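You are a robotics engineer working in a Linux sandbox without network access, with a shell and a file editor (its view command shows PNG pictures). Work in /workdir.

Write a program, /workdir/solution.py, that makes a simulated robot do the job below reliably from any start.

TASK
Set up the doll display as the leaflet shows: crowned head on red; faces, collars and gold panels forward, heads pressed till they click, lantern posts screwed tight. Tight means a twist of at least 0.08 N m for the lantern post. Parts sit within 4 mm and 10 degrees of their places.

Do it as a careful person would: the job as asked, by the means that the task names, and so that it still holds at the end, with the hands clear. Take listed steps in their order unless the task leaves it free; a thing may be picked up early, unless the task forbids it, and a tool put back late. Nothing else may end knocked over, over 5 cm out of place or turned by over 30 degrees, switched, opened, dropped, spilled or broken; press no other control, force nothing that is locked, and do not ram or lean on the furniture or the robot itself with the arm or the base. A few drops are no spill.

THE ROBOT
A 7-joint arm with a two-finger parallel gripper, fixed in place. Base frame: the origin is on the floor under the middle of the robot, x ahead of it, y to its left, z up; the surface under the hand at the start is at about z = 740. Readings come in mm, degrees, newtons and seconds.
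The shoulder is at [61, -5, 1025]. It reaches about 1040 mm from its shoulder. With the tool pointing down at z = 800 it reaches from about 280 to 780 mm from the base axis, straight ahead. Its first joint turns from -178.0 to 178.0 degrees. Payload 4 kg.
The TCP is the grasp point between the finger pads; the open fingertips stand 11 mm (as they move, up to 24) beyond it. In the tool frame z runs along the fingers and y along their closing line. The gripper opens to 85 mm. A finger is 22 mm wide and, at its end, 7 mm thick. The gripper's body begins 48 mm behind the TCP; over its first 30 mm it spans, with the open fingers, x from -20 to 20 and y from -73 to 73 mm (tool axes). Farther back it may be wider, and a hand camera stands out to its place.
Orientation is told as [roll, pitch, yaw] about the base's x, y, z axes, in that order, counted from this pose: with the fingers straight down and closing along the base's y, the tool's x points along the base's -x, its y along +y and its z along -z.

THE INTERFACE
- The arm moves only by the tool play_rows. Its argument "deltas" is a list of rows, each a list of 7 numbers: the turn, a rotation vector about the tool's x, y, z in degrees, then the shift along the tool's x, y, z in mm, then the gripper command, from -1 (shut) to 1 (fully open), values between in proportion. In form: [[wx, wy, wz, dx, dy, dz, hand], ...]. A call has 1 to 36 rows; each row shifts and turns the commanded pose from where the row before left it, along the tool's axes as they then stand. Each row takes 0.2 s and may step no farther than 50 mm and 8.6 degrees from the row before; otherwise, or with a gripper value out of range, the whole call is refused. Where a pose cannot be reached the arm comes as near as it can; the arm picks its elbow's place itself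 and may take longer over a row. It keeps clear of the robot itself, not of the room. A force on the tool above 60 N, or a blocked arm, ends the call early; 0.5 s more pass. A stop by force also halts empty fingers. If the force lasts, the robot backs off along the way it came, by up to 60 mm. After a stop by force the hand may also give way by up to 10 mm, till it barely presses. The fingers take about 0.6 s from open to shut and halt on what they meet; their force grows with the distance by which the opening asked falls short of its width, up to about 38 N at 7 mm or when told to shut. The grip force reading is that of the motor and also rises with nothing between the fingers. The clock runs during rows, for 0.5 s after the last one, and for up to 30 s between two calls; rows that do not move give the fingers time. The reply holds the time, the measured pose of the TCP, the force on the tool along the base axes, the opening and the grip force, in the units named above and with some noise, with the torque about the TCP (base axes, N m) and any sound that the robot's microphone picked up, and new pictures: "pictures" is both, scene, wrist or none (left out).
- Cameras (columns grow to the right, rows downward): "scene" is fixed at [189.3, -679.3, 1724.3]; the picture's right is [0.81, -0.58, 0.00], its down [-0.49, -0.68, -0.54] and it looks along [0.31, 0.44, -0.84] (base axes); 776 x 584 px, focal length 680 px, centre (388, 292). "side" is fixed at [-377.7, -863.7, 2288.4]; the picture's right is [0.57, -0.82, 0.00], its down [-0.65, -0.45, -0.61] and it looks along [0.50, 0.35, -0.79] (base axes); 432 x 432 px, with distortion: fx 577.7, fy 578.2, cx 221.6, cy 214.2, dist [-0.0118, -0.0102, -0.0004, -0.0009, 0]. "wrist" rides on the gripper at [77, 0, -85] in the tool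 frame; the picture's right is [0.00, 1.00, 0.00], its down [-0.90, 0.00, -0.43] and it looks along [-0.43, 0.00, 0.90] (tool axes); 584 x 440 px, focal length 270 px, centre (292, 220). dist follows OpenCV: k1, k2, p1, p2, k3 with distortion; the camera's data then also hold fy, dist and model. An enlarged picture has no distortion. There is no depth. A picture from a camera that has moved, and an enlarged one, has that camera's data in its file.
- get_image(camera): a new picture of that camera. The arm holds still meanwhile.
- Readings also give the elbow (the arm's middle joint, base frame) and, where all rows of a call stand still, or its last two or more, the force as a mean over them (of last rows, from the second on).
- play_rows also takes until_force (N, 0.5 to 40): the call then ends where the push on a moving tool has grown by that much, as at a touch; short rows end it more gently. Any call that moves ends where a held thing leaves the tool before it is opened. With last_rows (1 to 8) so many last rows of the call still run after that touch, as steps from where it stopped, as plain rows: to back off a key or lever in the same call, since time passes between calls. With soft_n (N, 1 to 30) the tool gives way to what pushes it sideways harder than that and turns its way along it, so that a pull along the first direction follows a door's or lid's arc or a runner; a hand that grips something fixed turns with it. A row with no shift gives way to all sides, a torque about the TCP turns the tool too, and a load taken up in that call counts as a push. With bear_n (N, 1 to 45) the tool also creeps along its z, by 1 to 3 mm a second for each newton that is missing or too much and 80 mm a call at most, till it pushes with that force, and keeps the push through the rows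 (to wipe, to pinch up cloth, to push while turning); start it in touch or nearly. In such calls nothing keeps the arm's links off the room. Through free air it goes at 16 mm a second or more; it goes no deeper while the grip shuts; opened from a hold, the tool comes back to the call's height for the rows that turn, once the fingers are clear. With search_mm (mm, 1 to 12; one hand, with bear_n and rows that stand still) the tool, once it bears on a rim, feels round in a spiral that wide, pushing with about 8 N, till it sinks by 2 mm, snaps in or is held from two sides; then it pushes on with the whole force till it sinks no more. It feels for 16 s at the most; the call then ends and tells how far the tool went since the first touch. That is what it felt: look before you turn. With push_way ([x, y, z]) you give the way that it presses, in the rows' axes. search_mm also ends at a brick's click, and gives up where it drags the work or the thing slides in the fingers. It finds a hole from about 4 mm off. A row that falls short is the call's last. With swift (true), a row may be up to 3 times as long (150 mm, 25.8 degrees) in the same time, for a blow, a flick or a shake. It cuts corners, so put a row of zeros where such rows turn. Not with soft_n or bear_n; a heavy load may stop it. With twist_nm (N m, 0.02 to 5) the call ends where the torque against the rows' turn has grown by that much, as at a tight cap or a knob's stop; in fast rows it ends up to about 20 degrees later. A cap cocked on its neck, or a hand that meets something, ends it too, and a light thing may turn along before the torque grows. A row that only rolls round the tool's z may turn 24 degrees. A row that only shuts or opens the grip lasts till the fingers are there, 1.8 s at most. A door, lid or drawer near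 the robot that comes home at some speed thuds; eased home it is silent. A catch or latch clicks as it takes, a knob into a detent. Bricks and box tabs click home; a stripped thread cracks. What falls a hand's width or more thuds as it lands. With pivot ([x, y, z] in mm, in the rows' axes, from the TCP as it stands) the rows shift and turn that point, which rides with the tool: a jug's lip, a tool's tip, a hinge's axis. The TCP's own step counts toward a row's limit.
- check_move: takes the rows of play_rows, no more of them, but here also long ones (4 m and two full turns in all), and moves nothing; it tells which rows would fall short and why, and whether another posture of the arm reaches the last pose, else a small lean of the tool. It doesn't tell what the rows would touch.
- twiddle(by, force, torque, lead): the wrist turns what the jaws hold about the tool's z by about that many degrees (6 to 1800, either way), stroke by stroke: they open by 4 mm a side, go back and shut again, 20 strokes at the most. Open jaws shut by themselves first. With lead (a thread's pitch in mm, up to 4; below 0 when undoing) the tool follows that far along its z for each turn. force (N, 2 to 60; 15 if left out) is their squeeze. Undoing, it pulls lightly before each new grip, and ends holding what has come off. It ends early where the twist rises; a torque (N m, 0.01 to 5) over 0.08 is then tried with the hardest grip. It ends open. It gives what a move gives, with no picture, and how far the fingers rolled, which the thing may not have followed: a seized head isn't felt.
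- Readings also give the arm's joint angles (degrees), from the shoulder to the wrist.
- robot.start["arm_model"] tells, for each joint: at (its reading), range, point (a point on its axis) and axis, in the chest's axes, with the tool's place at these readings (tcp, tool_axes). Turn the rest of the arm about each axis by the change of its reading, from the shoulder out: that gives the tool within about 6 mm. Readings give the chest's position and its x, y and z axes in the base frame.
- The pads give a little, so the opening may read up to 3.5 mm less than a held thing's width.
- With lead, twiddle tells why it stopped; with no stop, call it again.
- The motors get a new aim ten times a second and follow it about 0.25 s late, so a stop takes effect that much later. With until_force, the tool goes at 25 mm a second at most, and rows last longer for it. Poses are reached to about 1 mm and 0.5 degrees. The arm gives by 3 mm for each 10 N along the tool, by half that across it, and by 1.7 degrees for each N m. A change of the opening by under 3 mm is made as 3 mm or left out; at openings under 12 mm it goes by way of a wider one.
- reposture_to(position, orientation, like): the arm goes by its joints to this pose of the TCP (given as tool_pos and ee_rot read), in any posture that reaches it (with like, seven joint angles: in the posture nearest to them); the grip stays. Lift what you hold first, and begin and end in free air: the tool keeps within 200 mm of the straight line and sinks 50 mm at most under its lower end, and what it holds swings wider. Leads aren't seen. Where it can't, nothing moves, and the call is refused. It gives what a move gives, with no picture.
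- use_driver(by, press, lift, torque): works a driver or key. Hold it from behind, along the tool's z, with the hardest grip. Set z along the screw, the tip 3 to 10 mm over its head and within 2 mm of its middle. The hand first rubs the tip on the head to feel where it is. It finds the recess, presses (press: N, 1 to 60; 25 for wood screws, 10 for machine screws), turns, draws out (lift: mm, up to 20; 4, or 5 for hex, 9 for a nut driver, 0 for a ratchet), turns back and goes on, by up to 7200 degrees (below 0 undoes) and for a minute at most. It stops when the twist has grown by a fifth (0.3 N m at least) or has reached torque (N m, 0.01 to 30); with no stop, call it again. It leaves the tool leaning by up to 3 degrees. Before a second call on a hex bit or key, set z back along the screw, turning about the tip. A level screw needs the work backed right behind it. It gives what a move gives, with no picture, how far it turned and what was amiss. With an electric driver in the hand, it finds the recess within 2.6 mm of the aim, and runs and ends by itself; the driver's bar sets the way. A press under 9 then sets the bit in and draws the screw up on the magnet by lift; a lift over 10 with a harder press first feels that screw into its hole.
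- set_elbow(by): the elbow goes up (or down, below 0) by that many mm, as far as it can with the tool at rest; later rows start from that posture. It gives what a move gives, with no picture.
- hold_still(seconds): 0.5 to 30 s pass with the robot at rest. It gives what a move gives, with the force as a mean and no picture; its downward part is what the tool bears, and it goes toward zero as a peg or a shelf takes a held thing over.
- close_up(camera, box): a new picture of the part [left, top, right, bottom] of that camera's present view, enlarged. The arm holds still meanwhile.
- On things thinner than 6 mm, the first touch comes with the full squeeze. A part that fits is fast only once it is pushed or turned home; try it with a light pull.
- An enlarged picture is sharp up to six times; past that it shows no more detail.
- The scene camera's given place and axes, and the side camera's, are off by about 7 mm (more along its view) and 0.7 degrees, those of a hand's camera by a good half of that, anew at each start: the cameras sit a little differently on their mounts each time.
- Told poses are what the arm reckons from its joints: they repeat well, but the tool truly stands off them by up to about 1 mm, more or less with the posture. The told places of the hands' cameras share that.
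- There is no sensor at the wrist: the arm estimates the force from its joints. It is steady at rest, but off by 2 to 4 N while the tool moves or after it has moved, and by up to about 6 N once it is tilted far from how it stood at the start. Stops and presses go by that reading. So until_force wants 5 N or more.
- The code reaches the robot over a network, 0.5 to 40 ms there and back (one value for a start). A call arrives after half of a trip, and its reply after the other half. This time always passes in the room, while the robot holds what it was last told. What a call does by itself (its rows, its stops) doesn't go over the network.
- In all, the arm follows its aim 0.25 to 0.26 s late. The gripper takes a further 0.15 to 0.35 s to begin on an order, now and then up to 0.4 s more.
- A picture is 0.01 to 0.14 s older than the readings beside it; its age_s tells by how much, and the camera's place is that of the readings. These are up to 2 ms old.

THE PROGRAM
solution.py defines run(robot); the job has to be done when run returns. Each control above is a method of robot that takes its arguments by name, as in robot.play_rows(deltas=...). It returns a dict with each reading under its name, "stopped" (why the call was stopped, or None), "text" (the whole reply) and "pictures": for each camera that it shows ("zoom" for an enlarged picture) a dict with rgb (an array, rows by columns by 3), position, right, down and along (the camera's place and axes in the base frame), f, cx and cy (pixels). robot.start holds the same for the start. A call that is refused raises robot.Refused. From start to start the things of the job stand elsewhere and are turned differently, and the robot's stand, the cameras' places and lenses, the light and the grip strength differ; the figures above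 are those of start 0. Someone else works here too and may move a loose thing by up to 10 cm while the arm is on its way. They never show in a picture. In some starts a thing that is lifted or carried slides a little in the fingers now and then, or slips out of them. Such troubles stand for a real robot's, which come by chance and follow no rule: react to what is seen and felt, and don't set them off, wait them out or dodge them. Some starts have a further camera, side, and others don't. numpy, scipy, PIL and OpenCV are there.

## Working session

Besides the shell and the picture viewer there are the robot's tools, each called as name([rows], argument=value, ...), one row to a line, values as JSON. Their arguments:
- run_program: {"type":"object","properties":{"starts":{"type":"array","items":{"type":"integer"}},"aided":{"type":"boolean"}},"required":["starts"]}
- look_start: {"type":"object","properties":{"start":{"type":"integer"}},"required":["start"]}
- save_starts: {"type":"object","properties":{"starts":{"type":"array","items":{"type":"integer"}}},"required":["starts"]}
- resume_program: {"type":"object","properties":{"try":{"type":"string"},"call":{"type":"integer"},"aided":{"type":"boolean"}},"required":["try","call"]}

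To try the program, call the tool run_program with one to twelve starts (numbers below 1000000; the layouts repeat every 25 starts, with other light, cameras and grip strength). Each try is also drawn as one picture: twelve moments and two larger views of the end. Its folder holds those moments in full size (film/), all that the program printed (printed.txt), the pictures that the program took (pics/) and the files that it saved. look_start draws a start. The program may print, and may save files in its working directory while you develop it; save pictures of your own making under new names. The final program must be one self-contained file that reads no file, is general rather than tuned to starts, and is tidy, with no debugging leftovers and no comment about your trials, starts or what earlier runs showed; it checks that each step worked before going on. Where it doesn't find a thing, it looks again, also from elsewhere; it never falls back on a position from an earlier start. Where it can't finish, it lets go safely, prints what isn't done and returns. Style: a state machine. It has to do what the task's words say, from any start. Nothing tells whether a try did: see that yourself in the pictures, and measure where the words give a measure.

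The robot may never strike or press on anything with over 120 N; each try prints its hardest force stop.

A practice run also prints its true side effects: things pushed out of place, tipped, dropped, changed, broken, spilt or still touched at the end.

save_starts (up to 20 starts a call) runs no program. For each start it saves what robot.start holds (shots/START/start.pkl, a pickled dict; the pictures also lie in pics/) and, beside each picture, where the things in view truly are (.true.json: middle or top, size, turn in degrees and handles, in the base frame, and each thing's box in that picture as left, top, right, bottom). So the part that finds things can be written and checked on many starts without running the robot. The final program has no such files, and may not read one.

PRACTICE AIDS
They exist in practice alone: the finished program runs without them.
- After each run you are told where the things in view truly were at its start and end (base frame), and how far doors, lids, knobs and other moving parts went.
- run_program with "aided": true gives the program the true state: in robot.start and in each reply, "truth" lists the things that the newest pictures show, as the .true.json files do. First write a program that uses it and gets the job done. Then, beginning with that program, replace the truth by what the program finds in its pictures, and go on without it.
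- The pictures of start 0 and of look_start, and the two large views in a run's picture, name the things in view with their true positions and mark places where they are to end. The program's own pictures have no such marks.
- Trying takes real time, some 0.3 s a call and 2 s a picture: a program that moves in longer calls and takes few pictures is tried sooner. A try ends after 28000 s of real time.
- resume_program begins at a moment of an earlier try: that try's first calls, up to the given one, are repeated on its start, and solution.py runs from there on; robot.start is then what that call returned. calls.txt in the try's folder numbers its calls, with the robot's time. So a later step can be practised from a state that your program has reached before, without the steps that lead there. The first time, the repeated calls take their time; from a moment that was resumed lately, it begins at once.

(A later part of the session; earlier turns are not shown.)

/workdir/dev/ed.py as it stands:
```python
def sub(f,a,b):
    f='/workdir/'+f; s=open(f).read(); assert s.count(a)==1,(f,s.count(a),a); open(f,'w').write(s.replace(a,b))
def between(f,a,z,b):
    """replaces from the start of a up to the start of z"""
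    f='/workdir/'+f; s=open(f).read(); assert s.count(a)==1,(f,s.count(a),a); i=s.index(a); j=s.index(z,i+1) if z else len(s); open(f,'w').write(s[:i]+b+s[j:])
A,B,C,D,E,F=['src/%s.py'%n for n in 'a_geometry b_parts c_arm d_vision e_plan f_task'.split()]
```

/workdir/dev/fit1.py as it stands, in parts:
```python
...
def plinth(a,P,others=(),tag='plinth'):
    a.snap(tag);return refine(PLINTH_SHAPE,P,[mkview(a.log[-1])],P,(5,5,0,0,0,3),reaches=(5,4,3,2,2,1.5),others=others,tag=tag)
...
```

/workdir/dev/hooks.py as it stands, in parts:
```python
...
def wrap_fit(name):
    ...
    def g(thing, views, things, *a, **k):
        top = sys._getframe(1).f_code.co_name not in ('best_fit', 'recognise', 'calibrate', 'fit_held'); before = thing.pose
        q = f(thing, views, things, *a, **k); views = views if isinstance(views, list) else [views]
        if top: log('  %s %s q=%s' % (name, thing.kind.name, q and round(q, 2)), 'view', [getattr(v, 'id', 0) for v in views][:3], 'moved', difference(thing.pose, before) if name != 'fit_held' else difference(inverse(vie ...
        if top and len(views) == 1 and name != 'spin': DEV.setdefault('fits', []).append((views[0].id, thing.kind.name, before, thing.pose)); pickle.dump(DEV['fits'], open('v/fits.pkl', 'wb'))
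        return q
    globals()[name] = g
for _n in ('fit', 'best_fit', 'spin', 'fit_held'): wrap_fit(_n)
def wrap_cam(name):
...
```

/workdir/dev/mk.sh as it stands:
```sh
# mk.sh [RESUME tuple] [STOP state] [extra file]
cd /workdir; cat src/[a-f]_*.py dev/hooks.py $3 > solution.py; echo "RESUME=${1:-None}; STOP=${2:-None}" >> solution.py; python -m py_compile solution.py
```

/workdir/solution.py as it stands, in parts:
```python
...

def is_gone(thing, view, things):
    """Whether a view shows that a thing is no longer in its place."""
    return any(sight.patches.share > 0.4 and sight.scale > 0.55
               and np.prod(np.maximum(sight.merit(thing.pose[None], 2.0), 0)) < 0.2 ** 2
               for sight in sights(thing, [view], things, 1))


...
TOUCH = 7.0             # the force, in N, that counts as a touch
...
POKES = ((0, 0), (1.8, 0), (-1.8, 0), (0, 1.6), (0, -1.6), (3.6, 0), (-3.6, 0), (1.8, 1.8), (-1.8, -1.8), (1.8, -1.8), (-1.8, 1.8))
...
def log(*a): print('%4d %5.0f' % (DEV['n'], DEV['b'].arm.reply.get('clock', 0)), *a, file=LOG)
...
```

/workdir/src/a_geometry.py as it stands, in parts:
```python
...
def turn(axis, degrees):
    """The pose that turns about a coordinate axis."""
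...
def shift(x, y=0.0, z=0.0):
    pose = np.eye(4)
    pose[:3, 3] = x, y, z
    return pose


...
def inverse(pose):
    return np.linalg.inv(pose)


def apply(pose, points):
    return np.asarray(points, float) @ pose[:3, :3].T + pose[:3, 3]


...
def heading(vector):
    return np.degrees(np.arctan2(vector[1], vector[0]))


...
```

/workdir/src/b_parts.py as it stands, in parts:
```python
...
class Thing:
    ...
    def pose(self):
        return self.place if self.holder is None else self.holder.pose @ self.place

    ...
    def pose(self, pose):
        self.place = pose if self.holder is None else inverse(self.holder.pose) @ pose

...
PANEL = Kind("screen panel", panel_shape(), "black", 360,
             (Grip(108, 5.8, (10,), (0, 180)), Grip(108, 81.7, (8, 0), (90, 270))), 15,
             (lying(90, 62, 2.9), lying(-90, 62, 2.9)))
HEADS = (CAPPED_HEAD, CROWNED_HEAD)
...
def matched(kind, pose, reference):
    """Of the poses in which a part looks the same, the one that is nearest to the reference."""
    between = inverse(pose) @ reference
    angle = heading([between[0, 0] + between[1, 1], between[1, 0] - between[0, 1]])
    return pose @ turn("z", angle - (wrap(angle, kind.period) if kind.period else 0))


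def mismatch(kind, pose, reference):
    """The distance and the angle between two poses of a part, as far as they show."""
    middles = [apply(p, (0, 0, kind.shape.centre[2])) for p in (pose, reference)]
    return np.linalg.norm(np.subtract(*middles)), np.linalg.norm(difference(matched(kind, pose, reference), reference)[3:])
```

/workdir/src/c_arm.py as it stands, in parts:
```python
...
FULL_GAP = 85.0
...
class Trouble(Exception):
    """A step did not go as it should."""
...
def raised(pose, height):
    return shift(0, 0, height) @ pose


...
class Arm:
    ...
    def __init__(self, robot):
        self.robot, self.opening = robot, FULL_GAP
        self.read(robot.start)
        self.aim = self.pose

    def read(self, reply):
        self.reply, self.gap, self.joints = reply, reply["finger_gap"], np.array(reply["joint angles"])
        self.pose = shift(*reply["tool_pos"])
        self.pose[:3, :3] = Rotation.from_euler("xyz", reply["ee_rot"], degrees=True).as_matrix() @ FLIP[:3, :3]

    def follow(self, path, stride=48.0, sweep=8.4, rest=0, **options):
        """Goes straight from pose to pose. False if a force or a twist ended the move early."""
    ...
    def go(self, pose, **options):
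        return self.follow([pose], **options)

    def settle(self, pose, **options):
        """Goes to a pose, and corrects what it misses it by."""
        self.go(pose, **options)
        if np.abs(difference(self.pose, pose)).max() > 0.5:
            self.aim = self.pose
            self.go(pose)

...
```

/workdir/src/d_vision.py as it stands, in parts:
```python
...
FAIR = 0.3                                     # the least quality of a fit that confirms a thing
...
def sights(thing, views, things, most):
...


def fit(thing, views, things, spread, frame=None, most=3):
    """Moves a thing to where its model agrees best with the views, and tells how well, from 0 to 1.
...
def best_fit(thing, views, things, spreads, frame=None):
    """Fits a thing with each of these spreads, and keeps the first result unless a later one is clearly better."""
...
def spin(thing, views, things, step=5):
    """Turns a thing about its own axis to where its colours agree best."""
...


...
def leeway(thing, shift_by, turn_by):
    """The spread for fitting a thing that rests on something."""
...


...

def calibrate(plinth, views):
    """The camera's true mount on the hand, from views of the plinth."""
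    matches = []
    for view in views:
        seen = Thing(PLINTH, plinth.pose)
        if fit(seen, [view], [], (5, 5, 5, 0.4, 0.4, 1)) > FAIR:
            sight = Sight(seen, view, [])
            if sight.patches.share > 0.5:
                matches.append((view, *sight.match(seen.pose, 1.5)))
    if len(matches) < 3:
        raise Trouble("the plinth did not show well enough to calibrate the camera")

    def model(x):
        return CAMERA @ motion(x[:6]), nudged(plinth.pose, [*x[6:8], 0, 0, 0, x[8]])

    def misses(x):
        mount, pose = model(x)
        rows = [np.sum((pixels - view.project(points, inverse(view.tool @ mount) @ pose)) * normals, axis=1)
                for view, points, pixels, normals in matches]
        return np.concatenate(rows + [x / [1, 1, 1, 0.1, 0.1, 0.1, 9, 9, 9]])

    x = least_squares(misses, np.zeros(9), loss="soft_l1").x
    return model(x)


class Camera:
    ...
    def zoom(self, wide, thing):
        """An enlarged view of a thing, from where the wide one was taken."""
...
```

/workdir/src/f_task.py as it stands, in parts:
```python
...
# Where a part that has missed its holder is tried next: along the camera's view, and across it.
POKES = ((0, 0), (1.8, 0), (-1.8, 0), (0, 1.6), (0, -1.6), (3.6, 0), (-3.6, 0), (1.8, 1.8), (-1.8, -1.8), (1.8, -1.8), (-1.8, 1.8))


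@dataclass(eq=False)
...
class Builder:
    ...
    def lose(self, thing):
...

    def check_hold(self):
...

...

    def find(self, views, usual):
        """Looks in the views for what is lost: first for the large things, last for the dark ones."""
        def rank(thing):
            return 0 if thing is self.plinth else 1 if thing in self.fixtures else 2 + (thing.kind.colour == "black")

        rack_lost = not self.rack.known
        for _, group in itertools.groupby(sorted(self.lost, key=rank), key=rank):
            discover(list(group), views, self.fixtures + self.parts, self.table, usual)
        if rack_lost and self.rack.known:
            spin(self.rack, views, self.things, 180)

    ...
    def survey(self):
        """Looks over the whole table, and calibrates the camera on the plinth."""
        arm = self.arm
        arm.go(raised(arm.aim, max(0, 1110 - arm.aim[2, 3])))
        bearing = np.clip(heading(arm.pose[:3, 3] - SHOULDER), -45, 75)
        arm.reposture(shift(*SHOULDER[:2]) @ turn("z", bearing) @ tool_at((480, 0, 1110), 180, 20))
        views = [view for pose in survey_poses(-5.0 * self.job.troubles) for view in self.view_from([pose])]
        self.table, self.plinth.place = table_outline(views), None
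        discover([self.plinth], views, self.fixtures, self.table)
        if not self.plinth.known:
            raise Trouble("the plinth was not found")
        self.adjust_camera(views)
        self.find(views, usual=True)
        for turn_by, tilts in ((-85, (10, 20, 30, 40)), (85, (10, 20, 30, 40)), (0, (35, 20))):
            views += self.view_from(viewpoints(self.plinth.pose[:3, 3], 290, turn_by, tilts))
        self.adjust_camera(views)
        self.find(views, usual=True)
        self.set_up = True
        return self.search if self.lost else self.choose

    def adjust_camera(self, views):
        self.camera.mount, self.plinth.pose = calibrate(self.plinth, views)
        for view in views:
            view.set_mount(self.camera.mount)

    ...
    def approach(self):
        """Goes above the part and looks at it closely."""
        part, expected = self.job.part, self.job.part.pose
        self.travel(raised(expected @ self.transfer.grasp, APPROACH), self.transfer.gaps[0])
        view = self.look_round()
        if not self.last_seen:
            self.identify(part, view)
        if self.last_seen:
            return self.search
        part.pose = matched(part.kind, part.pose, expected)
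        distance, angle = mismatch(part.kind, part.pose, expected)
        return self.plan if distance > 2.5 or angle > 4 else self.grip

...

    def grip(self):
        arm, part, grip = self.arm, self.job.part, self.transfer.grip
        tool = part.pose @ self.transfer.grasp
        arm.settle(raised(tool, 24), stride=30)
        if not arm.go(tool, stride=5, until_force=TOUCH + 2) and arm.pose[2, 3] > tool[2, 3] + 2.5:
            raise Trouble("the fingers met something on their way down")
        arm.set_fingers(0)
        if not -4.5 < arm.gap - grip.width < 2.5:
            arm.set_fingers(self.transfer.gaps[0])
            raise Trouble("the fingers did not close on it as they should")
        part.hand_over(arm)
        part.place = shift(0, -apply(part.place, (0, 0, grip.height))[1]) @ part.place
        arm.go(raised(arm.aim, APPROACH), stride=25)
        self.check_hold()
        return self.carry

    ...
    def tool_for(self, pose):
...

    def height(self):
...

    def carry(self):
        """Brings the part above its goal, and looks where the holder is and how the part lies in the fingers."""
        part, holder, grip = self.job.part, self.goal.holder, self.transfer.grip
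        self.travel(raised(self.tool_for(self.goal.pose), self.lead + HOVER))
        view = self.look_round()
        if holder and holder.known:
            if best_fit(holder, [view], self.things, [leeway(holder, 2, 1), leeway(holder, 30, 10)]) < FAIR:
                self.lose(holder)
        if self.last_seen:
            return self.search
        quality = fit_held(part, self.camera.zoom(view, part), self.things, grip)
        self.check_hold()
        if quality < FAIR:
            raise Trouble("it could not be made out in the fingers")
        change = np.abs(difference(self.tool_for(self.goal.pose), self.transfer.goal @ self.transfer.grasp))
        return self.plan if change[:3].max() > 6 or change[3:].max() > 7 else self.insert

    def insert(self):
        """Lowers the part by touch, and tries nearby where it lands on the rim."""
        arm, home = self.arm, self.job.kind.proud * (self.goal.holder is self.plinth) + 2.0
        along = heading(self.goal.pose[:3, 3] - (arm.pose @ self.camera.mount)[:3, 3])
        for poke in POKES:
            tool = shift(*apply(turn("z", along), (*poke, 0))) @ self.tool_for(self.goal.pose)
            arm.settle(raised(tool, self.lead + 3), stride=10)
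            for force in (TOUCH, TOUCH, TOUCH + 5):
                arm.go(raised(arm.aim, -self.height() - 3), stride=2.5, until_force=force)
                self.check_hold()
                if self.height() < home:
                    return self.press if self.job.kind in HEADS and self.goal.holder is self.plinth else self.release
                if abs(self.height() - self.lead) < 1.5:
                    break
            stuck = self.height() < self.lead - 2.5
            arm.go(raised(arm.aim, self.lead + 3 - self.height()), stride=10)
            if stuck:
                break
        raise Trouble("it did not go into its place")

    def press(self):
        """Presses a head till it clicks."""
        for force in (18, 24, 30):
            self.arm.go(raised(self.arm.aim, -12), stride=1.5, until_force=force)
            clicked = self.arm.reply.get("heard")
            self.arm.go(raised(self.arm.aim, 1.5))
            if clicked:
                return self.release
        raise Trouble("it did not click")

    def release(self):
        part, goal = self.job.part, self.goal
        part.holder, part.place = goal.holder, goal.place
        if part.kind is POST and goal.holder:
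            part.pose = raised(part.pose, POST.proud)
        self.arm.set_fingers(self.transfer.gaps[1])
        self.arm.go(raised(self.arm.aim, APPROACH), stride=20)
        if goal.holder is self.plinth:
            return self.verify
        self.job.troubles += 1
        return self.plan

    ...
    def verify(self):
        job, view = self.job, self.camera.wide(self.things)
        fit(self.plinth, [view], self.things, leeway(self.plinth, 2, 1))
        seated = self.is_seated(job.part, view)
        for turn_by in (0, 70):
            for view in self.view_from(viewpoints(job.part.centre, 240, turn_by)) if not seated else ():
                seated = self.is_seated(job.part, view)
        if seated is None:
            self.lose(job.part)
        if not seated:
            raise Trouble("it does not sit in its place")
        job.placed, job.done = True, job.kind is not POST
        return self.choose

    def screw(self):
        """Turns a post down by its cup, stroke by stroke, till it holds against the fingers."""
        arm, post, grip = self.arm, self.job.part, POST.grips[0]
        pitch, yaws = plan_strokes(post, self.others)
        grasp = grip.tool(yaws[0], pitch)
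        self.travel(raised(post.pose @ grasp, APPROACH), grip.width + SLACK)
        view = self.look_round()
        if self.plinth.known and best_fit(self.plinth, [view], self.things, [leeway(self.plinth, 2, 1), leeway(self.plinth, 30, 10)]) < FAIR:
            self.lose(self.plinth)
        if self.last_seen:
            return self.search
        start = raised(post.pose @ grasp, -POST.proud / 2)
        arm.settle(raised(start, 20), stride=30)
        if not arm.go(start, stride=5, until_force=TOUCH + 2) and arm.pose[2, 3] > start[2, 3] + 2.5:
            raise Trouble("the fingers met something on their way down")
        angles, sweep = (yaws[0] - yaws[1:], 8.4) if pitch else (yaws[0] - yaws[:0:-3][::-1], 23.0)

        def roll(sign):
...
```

```bash
cd /workdir && python - <<'EOF'
import sys;sys.path.insert(0,'dev')
from ed import *
# calibration
sub(D,'''def calibrate(plinth, views):
    """The camera's true mount on the hand, from views of the plinth."""''','''def calibrate(plinth, views, least):
    """The camera's true mount on the hand and the plinth's pose, from at least so many views of the plinth."""''')
sub(D,"            if sight.patches.share > 0.5:\n","            if sight.patches.share > 0.35:\n")
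sub(D,"    if len(matches) < 3:\n","    if len(matches) < least:\n")
sub(F,"""        self.adjust_camera(views)
        self.find(views, usual=True)
        for turn_by""","""        self.adjust_camera(views, 0)
        self.find(views, usual=True)
        for turn_by""")
sub(F,"""        self.adjust_camera(views)
        self.find(views, usual=True)
        self.set_up""","""        self.adjust_camera(views, 3)
        self.find(views, usual=True)
        self.set_up""")
sub(F,"""    def adjust_camera(self, views):
        self.camera.mount, self.plinth.pose = calibrate(self.plinth, views)""","""    def adjust_camera(self, views, least):
        self.camera.mount, self.plinth.pose = calibrate(self.plinth, views, least)""")
# clicks
sub(C,"        self.robot, self.opening = robot, FULL_GAP\n","        self.robot, self.opening, self.clicked = robot, FULL_GAP, False\n")
sub(C,"""        self.pose = shift(*reply["tool_pos"])
""","""        self.clicked |= any(sound in str(reply.get("heard")) for sound in ("snap", "click"))
        self.pose = shift(*reply["tool_pos"])
""")
# refresh of a holder
sub(F,"""    def find(self, views, usual):""","""    def refresh(self, stand, view):
        \"\"\"Brings the pose of the plinth, the rack or the block up to date, if the view shows it.\"\"\"
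        if stand and stand.known and sights(stand, [view], self.things, 1):
            if best_fit(stand, [view], self.things, [leeway(stand, 2, 1), leeway(stand, 30, 10)]) < FAIR:
                self.lose(stand)

    def find(self, views, usual):""")
between(F,"        if not self.last_seen:\n            self.identify","    def grip(self):",'''        self.refresh(part.holder, view)
        if not self.last_seen:
            self.identify(part, view)
        if self.last_seen:
            return self.search
        part.pose = matched(part.kind, part.pose, expected)
        distance, angle = mismatch(part.kind, part.pose, expected)
        return self.plan if distance > 2.5 or angle > 4 else self.grip

    def identify(self, part, view):
        """Finds a part's exact pose and which way its front is turned; of a head, also whether it is the right one."""
        others, start = self.others, part.pose
        if part.holder is None:
            best_fit(part, [view], others, [leeway(part, 2, 4), leeway(part, 8, 15)])
        close = [self.camera.zoom(view, part)]
        twins = [Thing(kind, part.pose) for kind in HEADS if part.kind in HEADS and kind is not part.kind]
        qualities = []
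        for thing in [part] + twins:
            for _ in range(2 if thing.kind.period == 360 and thing.kind is not PANEL else 0):
                spin(thing, close, others)
                fit(thing, close, others, leeway(thing, 1.5, 5))
            qualities.append(fit(thing, close, others, leeway(thing, 1, 3)))
        if qualities[0] < max(FAIR, max(qualities)):
            part.pose = start
            for other in self.parts:
                if other is part or (twins and other.kind is twins[0].kind and other.known and other.holder is None):
                    self.lose(other)

''')
sub(F,"""        if holder and holder.known:
            if best_fit(holder, [view], self.things, [leeway(holder, 2, 1), leeway(holder, 30, 10)]) < FAIR:
                self.lose(holder)
""","""        self.refresh(holder, view)
""")
sub(F,"""        if self.plinth.known and best_fit(self.plinth, [view], self.things, [leeway(self.plinth, 2, 1), leeway(self.plinth, 30, 10)]) < FAIR:
            self.lose(self.plinth)
""","""        self.refresh(self.plinth, view)
""")
between(F,"    def insert(self):","    def release(self):",'''    def insert(self):
        """Lowers the part by touch, and tries nearby where it lands on the rim."""
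        arm, kind = self.arm, self.job.kind
        arm.clicked, home = False, kind.proud * (self.goal.holder is self.plinth) + 2.5
        along = self.goal.pose[:3, 1] if kind is PANEL else self.goal.pose[:3, 3] - (arm.pose @ self.camera.mount)[:3, 3]
        for poke in SLOT_POKES if kind is PANEL else POKES:
            goal = shift(*apply(turn("z", heading(along)), (*poke, 0))) @ self.goal.pose
            if kind is not PANEL:
                arm.settle(raised(self.tool_for(goal), self.lead + 3), stride=10)
            elif not self.hook_in(goal):
                continue
            for force in (TOUCH, TOUCH, TOUCH + 5):
                arm.go(raised(arm.aim, -self.height() - 3), stride=2.5, until_force=force)
                self.check_hold()
                if self.height() < home:
                    return self.press if kind in HEADS and self.goal.holder is self.plinth else self.release
                if abs(self.height() - self.lead) < 1.5:
                    break
            stuck = self.height() < self.lead - 2.5
            arm.go(raised(arm.aim, self.lead + 3 - self.height()), stride=10)
            if stuck:
                break
        raise Trouble("it did not go into its place")

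    def hook_in(self, goal):
        """Dips a panel's outer corner into its slot, slides it to the slot's end and rights the panel there."""
        arm, side = self.arm, np.sign(self.goal.place[0, 3]) or 1
        corner = shift(side * PANEL.shape.bounds[1, 0])

        def tool(inward, height, angle):
            return self.tool_for(goal @ shift(-side * inward, 0, height) @ corner @ turn("y", side * angle) @ inverse(corner))

        arm.settle(tool(3, self.lead + 2.5, 3), stride=10)
        arm.go(tool(3, self.lead - 3.2, 3), stride=1.5, until_force=TOUCH)
        if (self.job.part.pose @ corner)[2, 3] > goal[2, 3] + self.lead - 1.5:
            arm.go(raised(arm.aim, 3))
            return False
        arm.follow([tool(-1.3, self.lead - 3, 3), tool(-1.3, self.lead - 3, 0), tool(0, self.lead - 4, 0)], stride=2, sweep=1)
        return True

    def press(self):
        """Presses a head till it clicks."""
        for force in (18, 24, 30):
            if not self.arm.clicked:
                self.arm.go(raised(self.arm.aim, -12), stride=1.5, until_force=force)
                self.arm.go(raised(self.arm.aim, 1.5))
        if not self.arm.clicked:
            raise Trouble("it did not click")
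        return self.release

''')
sub(F,"(1.8, -1.8), (-1.8, 1.8))\n","(1.8, -1.8), (-1.8, 1.8))\nSLOT_POKES = tuple((across, 0) for across in (0, 0.6, -0.6, 1.2, -1.2, 1.8, -1.8))\n")
sub(F,"        fit(self.plinth, [view], self.things, leeway(self.plinth, 2, 1))\n        seated =","        fit(self.plinth, [view], self.things, leeway(self.plinth, 2, 1))\n        seated =")
EOF
bash dev/mk.sh && cat dev/fake.py | head -30
```

```text
# kinematic stand-in for dry runs of experiments
import sys,runpy,pickle,numpy as np,os
from scipy.spatial.transform import Rotation as Ro
os.makedirs('/workdir/tmp/fake',exist_ok=True);os.chdir('/workdir/tmp/fake')
M=runpy.run_path('/workdir/solution.py');g=M['run'].__globals__
class R:
    def __init__(s):
        s.start=pickle.load(open('/workdir/shots/0/start.pkl','rb'));s.gap=85;s.put(s.start['tool_pos'],s.start['ee_rot'])
    def put(s,p,e): s.T=g['shift'](*p);s.T[:3,:3]=Ro.from_euler('xyz',e,degrees=True).as_matrix()@g['FLIP'][:3,:3]
    def rep(s):
        q=g['posture'](s.T)
        if q is None: print('UNREACHABLE',s.T[:3,3]);q=np.zeros(6)
        return {'clock':0,'tool_pos':list(s.T[:3,3]),'ee_rot':list(Ro.from_matrix((s.T@g['FLIP'])[:3,:3]).as_euler('xyz',degrees=True)),'contact_force':0,'torque':0,'finger_gap':s.gap,'grasp_force':0,'joint angles':list(np.insert(q,2,0)),'stopped':None,'text':''}
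    def play_rows(s,deltas,**k):
        for d in deltas: s.T=s.T@g['motion'](np.r_[d[3:6],d[:3]]);s.gap=max(10,(d[6]+1)*42.5);s.rep()
        return s.rep()
    def reposture_to(s,position,orientation,like=None): s.put(position,orientation);return s.rep()
    def twiddle(s,**k): return s.rep()
    def hold_still(s,**k): return s.rep()
    def get_image(s,camera): return {'pictures':{camera:s.start['pictures'][camera]}}
    def close_up(s,camera,box): return {'pictures':{'zoom':s.start['pictures'][camera]}}
g['refine']=lambda shape,pose,*a,**k:pose;g['dump_over']=lambda:0;g['A'].show=lambda *a:0
M['run'](R())
```

```bash
cd /workdir && python - <<'EOF'
import sys;sys.path.insert(0,'dev')
from ed import *
between(F,"    def identify(self, part, view):","    def grip(self):",'''    def identify(self, part, view):
        """Finds a part's exact pose and which way its front is turned; of a head, also whether it is the right one."""
        others = self.others
        if part.holder is None:
            best_fit(part, [view], others, [leeway(part, 2, 4), leeway(part, 8, 15)])
        close, start = [self.camera.zoom(view, part)], part.pose
        quality = pinpoint(part, close, others)
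        for other in self.parts:
            if other is not part and {other.kind, part.kind} == set(HEADS) and other.holder is None:
                twin = Thing(other.kind, start)
                if pinpoint(twin, close, others) > max(quality, FAIR):
                    part.holder, part.place, other.place = None, other.place, twin.place
                    raise Trouble("it was the other head")
        if quality < FAIR:
            self.lose(part)

''')
sub(D,"def is_gone(",'''def pinpoint(part, views, things):
    """Fits a part that rests near its present pose, but may be turned anyhow about its own axis."""
    for _ in range(2 if part.kind.period == 360 and part.kind is not PANEL else 0):
        spin(part, views, things)
        fit(part, views, things, leeway(part, 1.5, 5))
    return fit(part, views, things, leeway(part, 1, 3))


def is_gone(''')
H='dev/hooks.py'
sub(H,"'calibrate', 'fit_held')","'calibrate', 'fit_held', 'pinpoint')")
sub(H,"('fit', 'best_fit', 'spin', 'fit_held')","('fit', 'best_fit', 'pinpoint', 'fit_held')")
EOF
bash dev/mk.sh && python -m pyflakes solution.py 2>/dev/null | head; rm -rf runs/021_start14/pics runs/021_start3/pics; cd runs/021_start14/v && ls | awk -F. '/^[0-9]/ && $1+0>140 && $1+0<8185 || /^state/ && substr($1,6)+0>140' | xargs rm -f; cd ../../021_start3/v && ls | awk -F. '/^[0-9]/ && $1+0>90 && $1+0<3460 || /^state/ && substr($1,6)+0>90' | xargs rm -f; du -sh /workdir/runs
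```

```text
629M	/workdir/runs
```

run_program(starts=[0,3])

```text
start 0: the program crashed; ended at 88 s after 50 calls; force stops 0; side effects: none; picture: runs/022_start0/film.png
truly, at the start (base frame, mm): doll plinth middle [561.0, -25.0, 768.0], turned -93.0 degrees; screen panel middle [524.0, 215.0, 806.0], turned -91.0 degrees; screen panel middle [574.0, 214.0, 806.0], turned -91.0 degrees; screen panel middle [624.0, 214.0, 806.0], turned -91.0 degrees; rush mat middle [399.0, -148.0, 747.0], turned -124.0 degrees; blue doll body middle [461.0, 368.0, 761.0], turned -108.0 degrees; tree tub middle [470.0, -246.0, 753.0], turned -126.0 degrees; green toy tree middle [641.0, -446.0, 775.0], turned 40.0 degrees; lantern globe middle [743.0, -135.0, 757.0], turned 59.0 degrees; rush mat middle [373.0, 174.0, 747.0], turned -149.0 degrees; red doll body middle [612.0, 368.0, 761.0], turned -112.0 degrees; tree tub middle [379.0, -289.0, 753.0], turned -85.0 degrees; pink toy tree middle [413.0, -52.0, 775.0], turned 61.0 degrees; lantern globe middle [341.0, -32.0, 757.0], turned -2.0 degrees; capped doll head middle [447.0, -441.0, 754.0], turned 18.0 degrees; lantern post middle [642.0, -355.0, 752.0], turned 171.0 degrees
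truly, at the end (base frame, mm): doll plinth middle [561.0, -25.0, 768.0], turned -93.0 degrees; screen panel middle [524.0, 215.0, 806.0], turned -91.0 degrees; screen panel middle [574.0, 214.0, 806.0], turned -91.0 degrees; screen panel middle [624.0, 214.0, 806.0], turned -91.0 degrees; rush mat middle [399.0, -148.0, 747.0], turned -124.0 degrees; blue doll body middle [461.0, 368.0, 761.0], turned -108.0 degrees; tree tub middle [506.0, 61.0, 777.0], turned -77.0 degrees; green toy tree middle [641.0, -446.0, 775.0], turned 40.0 degrees; lantern globe middle [743.0, -135.0, 757.0], turned 59.0 degrees; rush mat middle [373.0, 174.0, 747.0], turned -149.0 degrees; red doll body middle [612.0, 368.0, 761.0], turned -112.0 degrees; tree tub middle [395.0, -344.0, 753.0], turned -83.0 degrees; pink toy tree middle [413.0, -52.0, 775.0], turned 61.0 degrees; lantern globe middle [341.0, -32.0, 757.0], turned -2.0 degrees; capped doll head middle [447.0, -441.0, 754.0], turned 18.0 degrees; lantern post middle [642.0, -355.0, 752.0], turned 171.0 degrees
the tub has been moved
Traceback (most recent call last):
  File "solution.py", line 1926, in run
    try: b.run()
         ~~~~~^^
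  File "solution.py", line 1443, in run
    state = state()
  File "solution.py", line 1871, in g
    try: r = f(self)
             ~^^^^^^
  File "solution.py", line 1609, in approach
    view = self.look_round()
  File "solution.py", line 1502, in look_round
    if thing.holder is None and is_gone(thing, view, things):
                                ~~~~~~~^^^^^^^^^^^^^^^^^^^^^
  File "solution.py", line 1014, in is_gone
    for sight in sights(thing, [view], things, 1))
                 ~~~~~~^^^^^^^^^^^^^^^^^^^^^^^^^^
  File "solution.py", line 918, in sights
    seen = [Sight(thing, view, things) for view in by_sight(thing, views)[:most + 1]]
            ~~~~~^^^^^^^^^^^^^^^^^^^^^
  File "solution.py", line 864, in __init__
    others = [other for other in things if other is not thing and may_hide(other, thing, view.eye)]
                                                                  ~~~~~~~~^^^^^^^^^^^^^^^^^^^^^^^^
  File "solution.py", line 904, in may_hide
    a, b = other.centre - eye, thing.centre - eye
           ^^^^^^^^^^^^
  File "solution.py", line 473, in centre
    return apply(self.pose, self.kind.shape.centre)
  File "solution.py", line 65, in apply
    return np.asarray(points, float) @ pose[:3, :3].T + pose[:3, 3]
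                                       ~~~~^^^^^^^^
TypeError: 'NoneType' object is not subscriptable

start 3: the program ran to its end; ended at 691 s after 484 calls; force stops 0; side effects: none; picture: runs/022_start3/film.png
truly, at the start (base frame, mm): doll plinth middle [412.0, 379.0, 768.0], turned -44.0 degrees; screen panel middle [199.0, 545.0, 806.0], turned -23.0 degrees; screen panel middle [218.0, 591.0, 806.0], turned -23.0 degrees; screen panel middle [237.0, 637.0, 806.0], turned -23.0 degrees; rush mat middle [538.0, 615.0, 747.0], turned 108.0 degrees; blue doll body middle [254.0, 310.0, 761.0], turned 166.0 degrees; tree tub middle [604.0, -41.0, 753.0], turned 4.0 degrees; green toy tree middle [709.0, 116.0, 775.0], turned 100.0 degrees; lantern globe middle [494.0, 37.0, 757.0], turned -153.0 degrees; rush mat middle [57.0, 557.0, 747.0], turned 45.0 degrees; red doll body middle [185.0, 404.0, 761.0], turned 122.0 degrees; tree tub middle [336.0, 141.0, 753.0], turned 73.0 degrees; pink toy tree middle [646.0, 338.0, 775.0], turned -167.0 degrees; lantern globe middle [285.0, 218.0, 757.0], turned -78.0 degrees; capped doll head middle [509.0, 183.0, 754.0], turned 111.0 degrees; lantern post middle [401.0, 195.0, 752.0], turned 163.0 degrees
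truly, at the end (base frame, mm): doll plinth middle [412.0, 378.0, 768.0], turned -44.0 degrees; screen panel middle [517.0, 358.0, 827.0], turned -64.0 degrees; screen panel middle [387.0, 479.0, 826.0], turned -24.0 degrees; screen panel middle [462.0, 430.0, 826.0], turned -44.0 degrees; rush mat middle [387.0, 413.0, 771.0], turned 136.0 degrees; blue doll body middle [387.0, 413.0, 799.0], turned -44.0 degrees; tree tub middle [312.0, 392.0, 777.0], turned 71.0 degrees; green toy tree middle [312.0, 392.0, 809.0], turned 146.0 degrees; lantern globe middle [311.0, 465.0, 845.0], turned -130.0 degrees; rush mat middle [448.0, 355.0, 771.0], turned -44.0 degrees; red doll body middle [448.0, 355.0, 799.0], turned -44.0 degrees; tree tub middle [429.0, 277.0, 777.0], turned 112.0 degrees; pink toy tree middle [428.0, 277.0, 809.0], turned -170.0 degrees; lantern globe middle [502.0, 280.0, 845.0], turned -145.0 degrees; capped doll head middle [387.0, 413.0, 840.0], turned -44.0 degrees; lantern post middle [311.0, 464.0, 806.0], turned -38.0 degrees
The display is set up.
```

View /workdir/runs/022_start3/film.png

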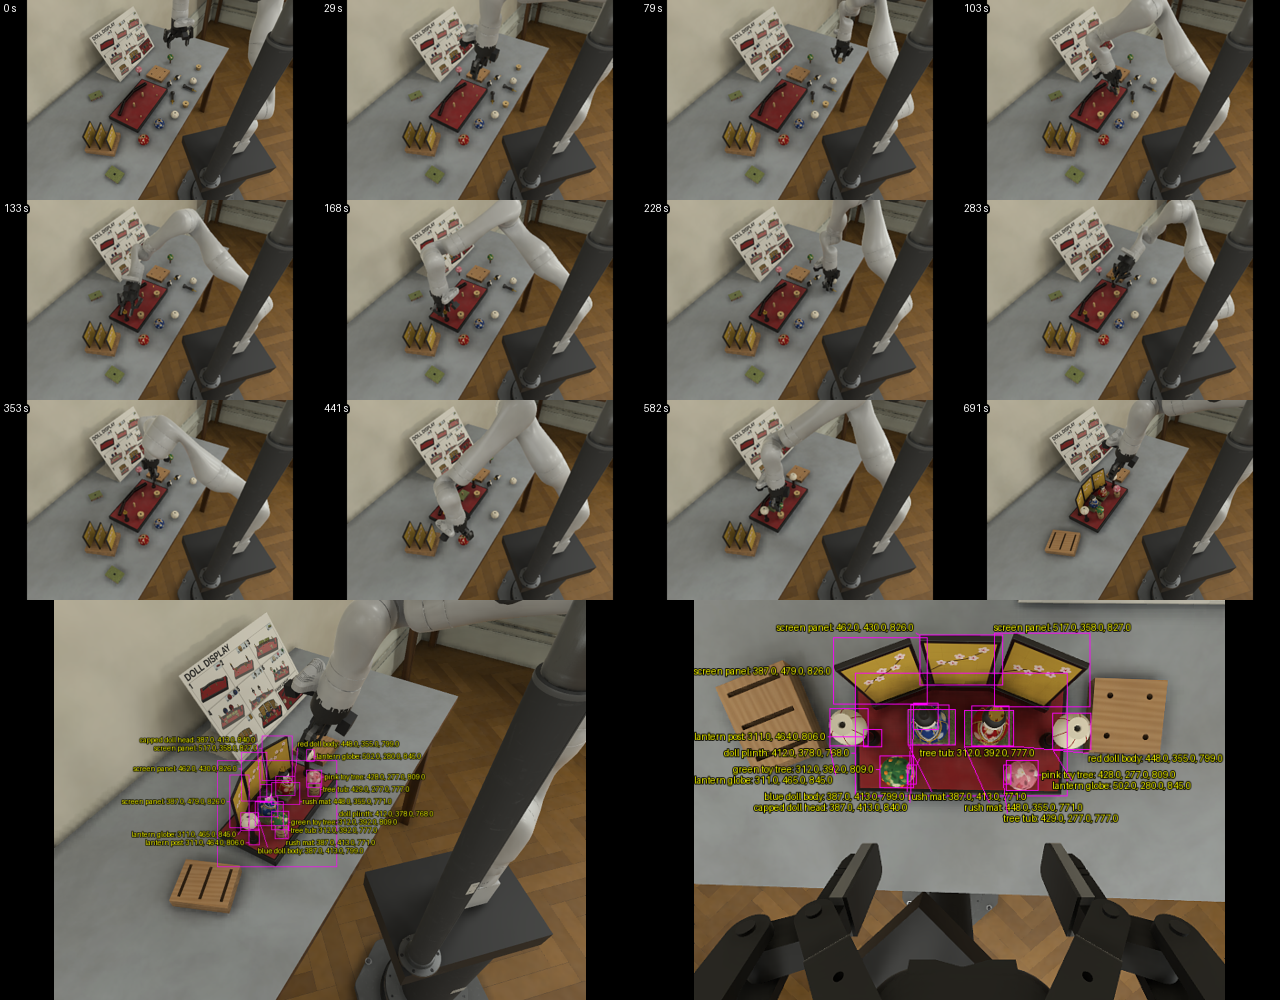

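```bash
cd /workdir; cat > dev/brief.sh <<'EOF'
# brief.sh RUN [from] [to] : the log without the routine lines
awk -v a=${2:-0} -v b=${3:-99999} '$1>=a && $1<=b' /workdir/runs/$1/log.txt | grep -v '== \(choose\|plan\|approach\|grip\|carry\|insert\|release\|verify\|recover\)' | grep -v 'play_   F\|set_e\|play_ 9.0\|  fit plinth' | sed -e 's/stopped in row.*//; s/view \[[0-9]*\] moved//; s/q3 .*[0-9]  //; s/Tz [-0-9.]* //; s/  */ /g; s/\[ /[/g; s/play_ //; s/ -\?0\. / 0 /g; s/ -\?0\. / 0 /g' | cut -c1-130
EOF
bash dev/brief.sh 022_start3 70
```

```text
 70 114 best_fit lantern post q=0.75 [0.7 0.6 -0.1 0.1 0.2 0.2]
 71 114 pinpoint lantern post q=0.78 [-0.4 0.4 0.5 0 -0.1 -0.1]
 80 127 fit_held lantern post q=0.63 [0.3 0 -0.3 0.2 0.3 0.3]
 83 130 7.0 [-0.1 -0.2 4.8 -0.2 0.1 0 ] F [0.3, 2.5, -1.3] gap 13.7 
 87 134 fit lantern post q=0.63 [-0.7 -0.1 2.3 0.2 0.4 0 ]
 87 134 == screw lantern post
 89 138 best_fit plinth q=0.78 [-0. 0.2 0 0 0 0.1]
 130 218 plan table w 13.4 gaps (35.4, 35.4) cost 1.9 tilt 6 6 cpu 1.1
 133 224 best_fit lantern post q=0.69 [0.2 -0.4 -0.1 0 0 0.3]
 134 224 pinpoint lantern post q=0.76 [0.3 0 0.2 0 0 0.1]
 143 234 fit_held lantern post q=0.74 [-0. 0.4 -0.2 0 0 0.2]
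 146 237 7.0 [0.4 0.5 -0.7 0 -0.1 -0.1] F [-2.0, 0.8, 5.3] gap 14.1 
 148 240 plan table w 13.4 gaps (35.4, 35.4) cost 1.6 tilt 1 1 cpu 1.3
 150 242 best_fit lantern post q=0.7 [0.3 3.3 0.1 0 -0.3 0.5]
 151 242 pinpoint lantern post q=0.75 [-0. 0.1 0.4 0 -0.2 -0.1]
 151 242 plan table w 13.4 gaps (35.4, 35.4) cost 1.6 tilt 2 1 cpu 1.4
 153 245 best_fit lantern post q=0.69 [-0.1 -0.1 -0.1 0 0 0.1]
 154 245 pinpoint lantern post q=0.75 [0.1 0 0.3 0 0 -0.1]
 162 252 fit_held lantern post q=0.75 [0.5 0.3 0 0 -0.2 0.1]
 164 254 7.0 [0.6 0.6 -0.3 0.1 -0.1 -0.3] F [-1.4, 0.3, 2.4] gap 14.1 
 166 258 plan plinth w 13.4 gaps (35.4, 35.4) cost 8.3 tilt 31 60 cpu 0.2
 168 264 best_fit lantern post q=0.74 [-2.5 -4.3 0.1 0 -0.1 -0.7]
 169 264 pinpoint lantern post q=0.78 [0.5 0.7 0.4 0 0 0 ]
 169 264 plan plinth w 13.4 gaps (35.4, 35.4) cost 8.2 tilt 31 60 cpu 0.2
 171 265 best_fit lantern post q=0.74 [-0.7 -0.5 -0.1 0.1 0.1 0 ]
 172 265 pinpoint lantern post q=0.78 [-0.3 0 0.2 0 0 0 ]
 179 278 best_fit plinth q=0.73 [-0.4 -0.1 0 0 0 0 ]
 180 278 fit_held lantern post q=0.76 [0.5 0 -0.2 0.1 0.1 0.2]
 183 281 7.0 [0.3 0.4 5.2 -0.2 0.2 0.1] F [-0.4, 3.2, -0.3] gap 13.7 
 187 285 fit lantern post q=0.69 [0.3 -0.4 2. 0.2 0.2 0 ]
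 187 285 == screw lantern post
 189 289 best_fit plinth q=0.83 [0.4 -0.1 0 0 0 -0.1]
 228 369 plan plinth w 47.6 gaps (69.6, 69.6) cost 2.7 tilt 22 22 cpu 0.2
 231 373 best_fit mat q=0.74 [0.3 0.3 0 0 0 0.2]
 232 373 pinpoint mat q=0.85 [0.2 0.1 0 0 0 -0.2]
 238 381 best_fit plinth q=0.79 [-0.5 -0.5 0 0 0 -0.2]
 239 381 fit_held mat q=0.72 [-0.3 0.1 0.4 -0.1 0.3 0.1]
 242 384 7.0 [0.5 -0.3 -0.1 0.3 0 0.1] F [-1.3, -0.3, 4.1] gap 48.1 
 246 390 fit mat q=0.87 [0.4 -0.3 -0.2 -0.2 -0.1 0.1]
 246 390 plan plinth w 47.6 gaps (69.6, 60.6) cost 0.4 tilt 0 0 cpu 0.1
 248 394 best_fit mat q=0.82 [0.3 0.3 0 0 0 -0.2]
 249 394 pinpoint mat q=0.85 [0.1 0.1 0 0 0 0.1]
 256 405 best_fit plinth q=0.74 [0.1 -0.1 0 0 0 0 ]
 257 405 fit_held mat q=0.82 [0. 0.3 0.2 0.2 0.2 0.3]
 260 408 7.0 [-0.3 0.2 28.7 0.3 0.1 0 ] F [0.1, -0.3, 1.5] gap 48.1 
 261 409 7.0 [-0.5 0.2 -0.4 0.2 -0.1 -0.1] F [-0.4, -1.5, 5.9] gap 48.1 
 265 415 fit mat q=0.92 [-0.1 0.1 0.4 -0.2 -0.3 0 ]
 265 415 plan plinth w 51.8 gaps (73.8, 73.8) cost 0.7 tilt 7 8 cpu 0.1
 267 417 best_fit blue body q=0.85 [1.1 -0.1 0 0 0 4. ]
 268 417 pinpoint blue body q=0.92 [-0.6 -0.6 0 0 0 -2.9]
 275 429 best_fit plinth q=0.7 [0.2 0 0 0 0 -0.1]
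 276 429 fit_held blue body q=0.94 [1. 0 0.4 0.4 1.2 -0.6]
 278 430 7.0 [-0.5 0.2 15.4 -0.2 0.1 0.4] F [-1.1, -0.4, 3.4] gap 51.1 
 279 432 7.0 [-0.6 0.1 15.3 -0.2 0.1 0.4] F [-0.7, -0.3, 2.0] gap 51.1 
 280 433 12.0 [-0.5 0.1 -0.2 -0.3 0.3 0.4] F [-2.9, -1.0, 7.5] gap 51.1 
 284 438 fit blue body q=0.96 [0. 0.4 -0.1 0 0.4 0.6]
 284 438 plan plinth w 51.8 gaps (64.8, 73.8) cost 0.5 tilt 7 7 cpu 0.1
 286 441 best_fit red body q=0.93 [0.3 0.4 0 0 0 -0.8]
 287 441 pinpoint red body q=0.96 [-0. 0.3 0 0 0 -0.8]
 294 453 best_fit plinth q=0.71 [0.1 0.1 0 0 0 -0.1]
 295 453 fit_held red body q=0.96 [0.4 0.2 0.8 0.2 1.5 0.2]
 297 455 7.0 [0.6 0.1 15.1 0.1 0.2 -0.2] F [0.2, 1.0, 0.6] gap 51.7 
 298 457 7.0 [0.6 0 15. 0.1 0.2 -0.2] F [0.9, 0.3, -1.6] gap 51.7 
 299 458 12.0 [0.5 0 0 0.1 0.2 -0.1] F [-0.9, -1.7, 6.5] gap 51.7 
 303 463 fit red body q=0.95 [0.1 0 -0.9 -0.1 -0.5 -0.6]
 303 463 plan plinth w 29.4 gaps (36.4, 51.4) cost 6.0 tilt 31 60 cpu 0.1
 305 470 best_fit capped head q=0.75 [0.8 0.2 0.1 1.2 -0.7 0.2]
 306 470 pinpoint capped head q=0.82 [-0.4 0.4 0.6 0.5 0 0.1]
 306 470 pinpoint crowned head q=0.76 [0.1 0.1 0.1 1.4 0.2 -0.4]
 314 483 best_fit plinth q=0.78 [-0.3 0 0 0 0 -0.1]
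 315 483 fit_held capped head q=0.73 [0.5 0.3 -0.7 -0.9 -0.4 0.2]
 318 485 7.0 [0.9 0.1 6.2 0.2 -0.3 0 ] F [-0.5, 3.6, -1.2] gap 28.9 
 319 487 7.0 [1. 0.3 5.2 0.2 -0.3 0.1] F [-0.7, 4.2, -3.2] gap 28.9 
 319 489 == press capped head
 320 489 18 [0.3 0.7 0.9 0.2 0.1 0.1] F [0.5, 1.7, 12.0] gap 28.9 q3 -11.7 HEARD snap 
 325 494 fit capped head q=0.76 [0.5 0 1.5 -0.2 -0.9 -0.3]
 325 494 plan plinth w 29.4 gaps (51.4, 51.4) cost 4.8 tilt 38 52 cpu 0.1
 329 507 best_fit crowned head q=0.67 [0.3 -0.2 -0.1 0.4 -0.9 0 ]
 330 507 pinpoint crowned head q=0.76 [0. 0 -0.2 1.3 -0.7 -0.3]
 337 517 best_fit plinth q=0.53 [-0.3 -0.1 0 0 0 -0.1]
 338 517 fit_held crowned head q=0.61 [0.5 0 -0.2 1.3 0 0.3]
 341 520 7.0 [0.2 0 5. -0.1 -0.3 -0.2] F [-1.0, 2.9, -2.0] gap 28.9 
 341 522 == press crowned head
 342 522 18 [0.4 0.2 -0.4 0 0.3 0.1] F [-1.0, 1.6, 9.8] gap 28.9 q3 -25.4 HEARD snap 
 347 528 fit crowned head q=0.7 [0.4 -0.4 -0.6 0.1 0 -0.8]
 347 528 plan plinth w 42 gaps (64, 64) cost 0.2 tilt 8 7 cpu 0.7
 349 532 best_fit lantern globe q=0.69 [0.3 -0.1 0 0 0 0 ]
 350 532 pinpoint lantern globe q=0.72 [0.2 0 0 0 0 0 ]
 357 542 best_fit plinth q=0.74 [0.4 -0.1 0 0 0 0.2]
 358 542 fit_held lantern globe q=0.48 [-0.2 0.2 0.3 0.2 0.1 0 ]
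 360 544 7.0 [0. -0.3 -0.3 -0.1 0 -0.3] F [-0.1, 0.2, 6.2] gap 41.6 
 364 550 fit lantern globe q=0.73 [-0.4 0.1 -0.4 0.1 -0.1 0 ]
 364 550 plan plinth w 42 gaps (64, 64) cost 0.7 tilt 15 15 cpu 0.5
 366 553 best_fit lantern globe q=0.67 [0.7 0.1 0 0 0 0 ]
 367 553 pinpoint lantern globe q=0.69 [-0. 0 0 0 0 0.]
 374 562 best_fit plinth q=0.71 [0.2 0.1 0 0 0 -0.1]
 375 562 fit_held lantern globe q=0.61 [-0.4 0.1 0.4 0.4 -0.1 -0.1]
 378 564 7.0 [0.4 0 -0.3 -0.1 0 0 ] F [-0.5, 1.4, 1.9] gap 41.6 
 382 570 fit lantern globe q=0.79 [-0.2 0.1 -0.8 0 -0.2 0 ]
 382 570 plan plinth w 40 gaps (62, 62) cost 0.1 tilt 0 0 cpu 0.6
 384 573 best_fit green tree q=0.8 [0. -0.1 0 0 0 0 ]
 385 573 pinpoint green tree q=0.84 [0.2 -0.3 0 0 0 0 ]
 391 582 best_fit plinth q=0.69 [0.1 0 0 0 0 0.1]
 392 582 fit_held green tree q=0.74 [-0.6 -0.9 -0.5 1.3 -0.3 0 ]
 394 584 7.0 [-0.3 0 14.6 0.2 -0.1 -0.3] F [0.4, 0.3, 2.4] gap 39.5 
 395 585 7.0 [-0.6 0.3 0.4 0.2 -0.1 -0.3] F [-0.3, 0.7, 3.1] gap 39.5 
 399 590 fit green tree q=0.85 [0.5 -0.4 0.5 0 0 0 ]
 399 590 plan plinth w 40 gaps (62, 62) cost 0.2 tilt 0 0 cpu 0.5
 401 594 best_fit pink tree q=0.83 [0.1 0 0 0 0 0 ]
 402 594 pinpoint pink tree q=0.86 [0.2 0.1 0 0 0 0 ]
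 409 603 best_fit plinth q=0.69 [0.2 -0.1 0 0 0 -0.1]
 410 603 fit_held pink tree q=0.62 [-0.4 0.1 0.3 0.1 -0.2 0 ]
 413 605 7.0 [-0.1 0.9 15.2 0.2 0 -0.1] F [-0.1, 1.0, 2.1] gap 39.5 
 414 607 7.0 [-0.1 1.2 15.1 0.2 0 -0.1] F [0.8, -0.5, 1.3] gap 39.5 
 415 608 12.0 [0. 1.1 14.7 0.2 0 -0.1] F [-0.4, 1.1, 2.0] gap 39.5 
 419 611 7.0 [0.1 -1.5 0.7 -0.4 0 -0.1] F [-0.2, -0.2, 1.9] gap 39.5 
 423 616 fit pink tree q=0.77 [-1.1 -0.9 0.6 0 0 0 ]
 423 616 plan plinth w 5.8 gaps (27.8, 27.8) cost 0.5 tilt 0 0 cpu 0.0
 426 622 best_fit rack q=0.59 [0.4 0.5 0 0 0 0.2]
 427 622 pinpoint screen panel q=0.87 [0.1 0 0 0 0 -0.1]
 433 630 best_fit plinth q=0.77 [-0.4 -0.4 0 0 0 0 ]
 434 630 fit_held screen panel q=0.81 [-1. -0.3 0.1 0.4 -0.3 0.2]
 437 632 7.0 [4.1 0.1 14.6 0 -3.2 0 ] F [0.3, 1.2, 0.9] gap 6.1 
 439 636 7.0 [-0. 0.2 -0.1 0 -0.1 0 ] F [-1.6, 0.0, 7.0] gap 6.1 
 443 640 fit screen panel q=0.89 [-0.8 0.7 -0.6 -0.1 0.2 0.2]
 443 640 plan plinth w 5.8 gaps (27.8, 27.8) cost 0.2 tilt 0 0 cpu 0.0
 445 645 best_fit rack q=0.73 [0.7 -0.3 0 0 0 -0.2]
 446 645 pinpoint screen panel q=0.81 [-0.3 0 0 0 0 0 ]
 453 654 best_fit plinth q=0.77 [-0.3 0.4 0 0 0 0.1]
 454 654 fit_held screen panel q=0.83 [0.5 -0.7 -0.1 0.6 0.5 -0.4]
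 457 656 7.0 [2. 0.3 13.9 -0.1 -2.7 0.2] F [0.9, 1.6, 1.7] gap 6.1 
 459 659 7.0 [-0. 0.7 0 0.1 -0.2 0 ] F [-0.4, 0.7, 7.6] gap 6.1 
 463 664 fit screen panel q=0.88 [-0.3 -0.3 -0.3 -0.2 -0.1 0.1]
 463 664 plan plinth w 5.8 gaps (27.8, 27.8) cost 0.1 tilt 0 0 cpu 0.0
 465 669 best_fit rack q=0.7 [-1.4 1.1 0 0 0 0.4]
 466 669 pinpoint screen panel q=0.84 [0.6 -0.4 0 0 0 -0.1]
 473 678 best_fit plinth q=0.71 [0.6 -0.2 0 0 0 0.3]
 474 678 fit_held screen panel q=0.83 [0.1 1. 0 -0.4 0.1 -0.5]
 476 680 7.0 [-2.6 0.5 14.3 0.1 3.2 0 ] F [-0.9, 0.7, 0.8] gap 6.1 
 478 684 7.0 [-0.3 0.7 0.1 0 0.1 -0.2] F [-0.1, 0.0, 5.8] gap 6.1 
 482 688 fit screen panel q=0.9 [-0.1 0.1 0.4 -1.5 2.7 -0.1]
 482 688 == inspect screen panel
 484 691 == report screen panel
 484 691 end real 1430 cpu 65
```

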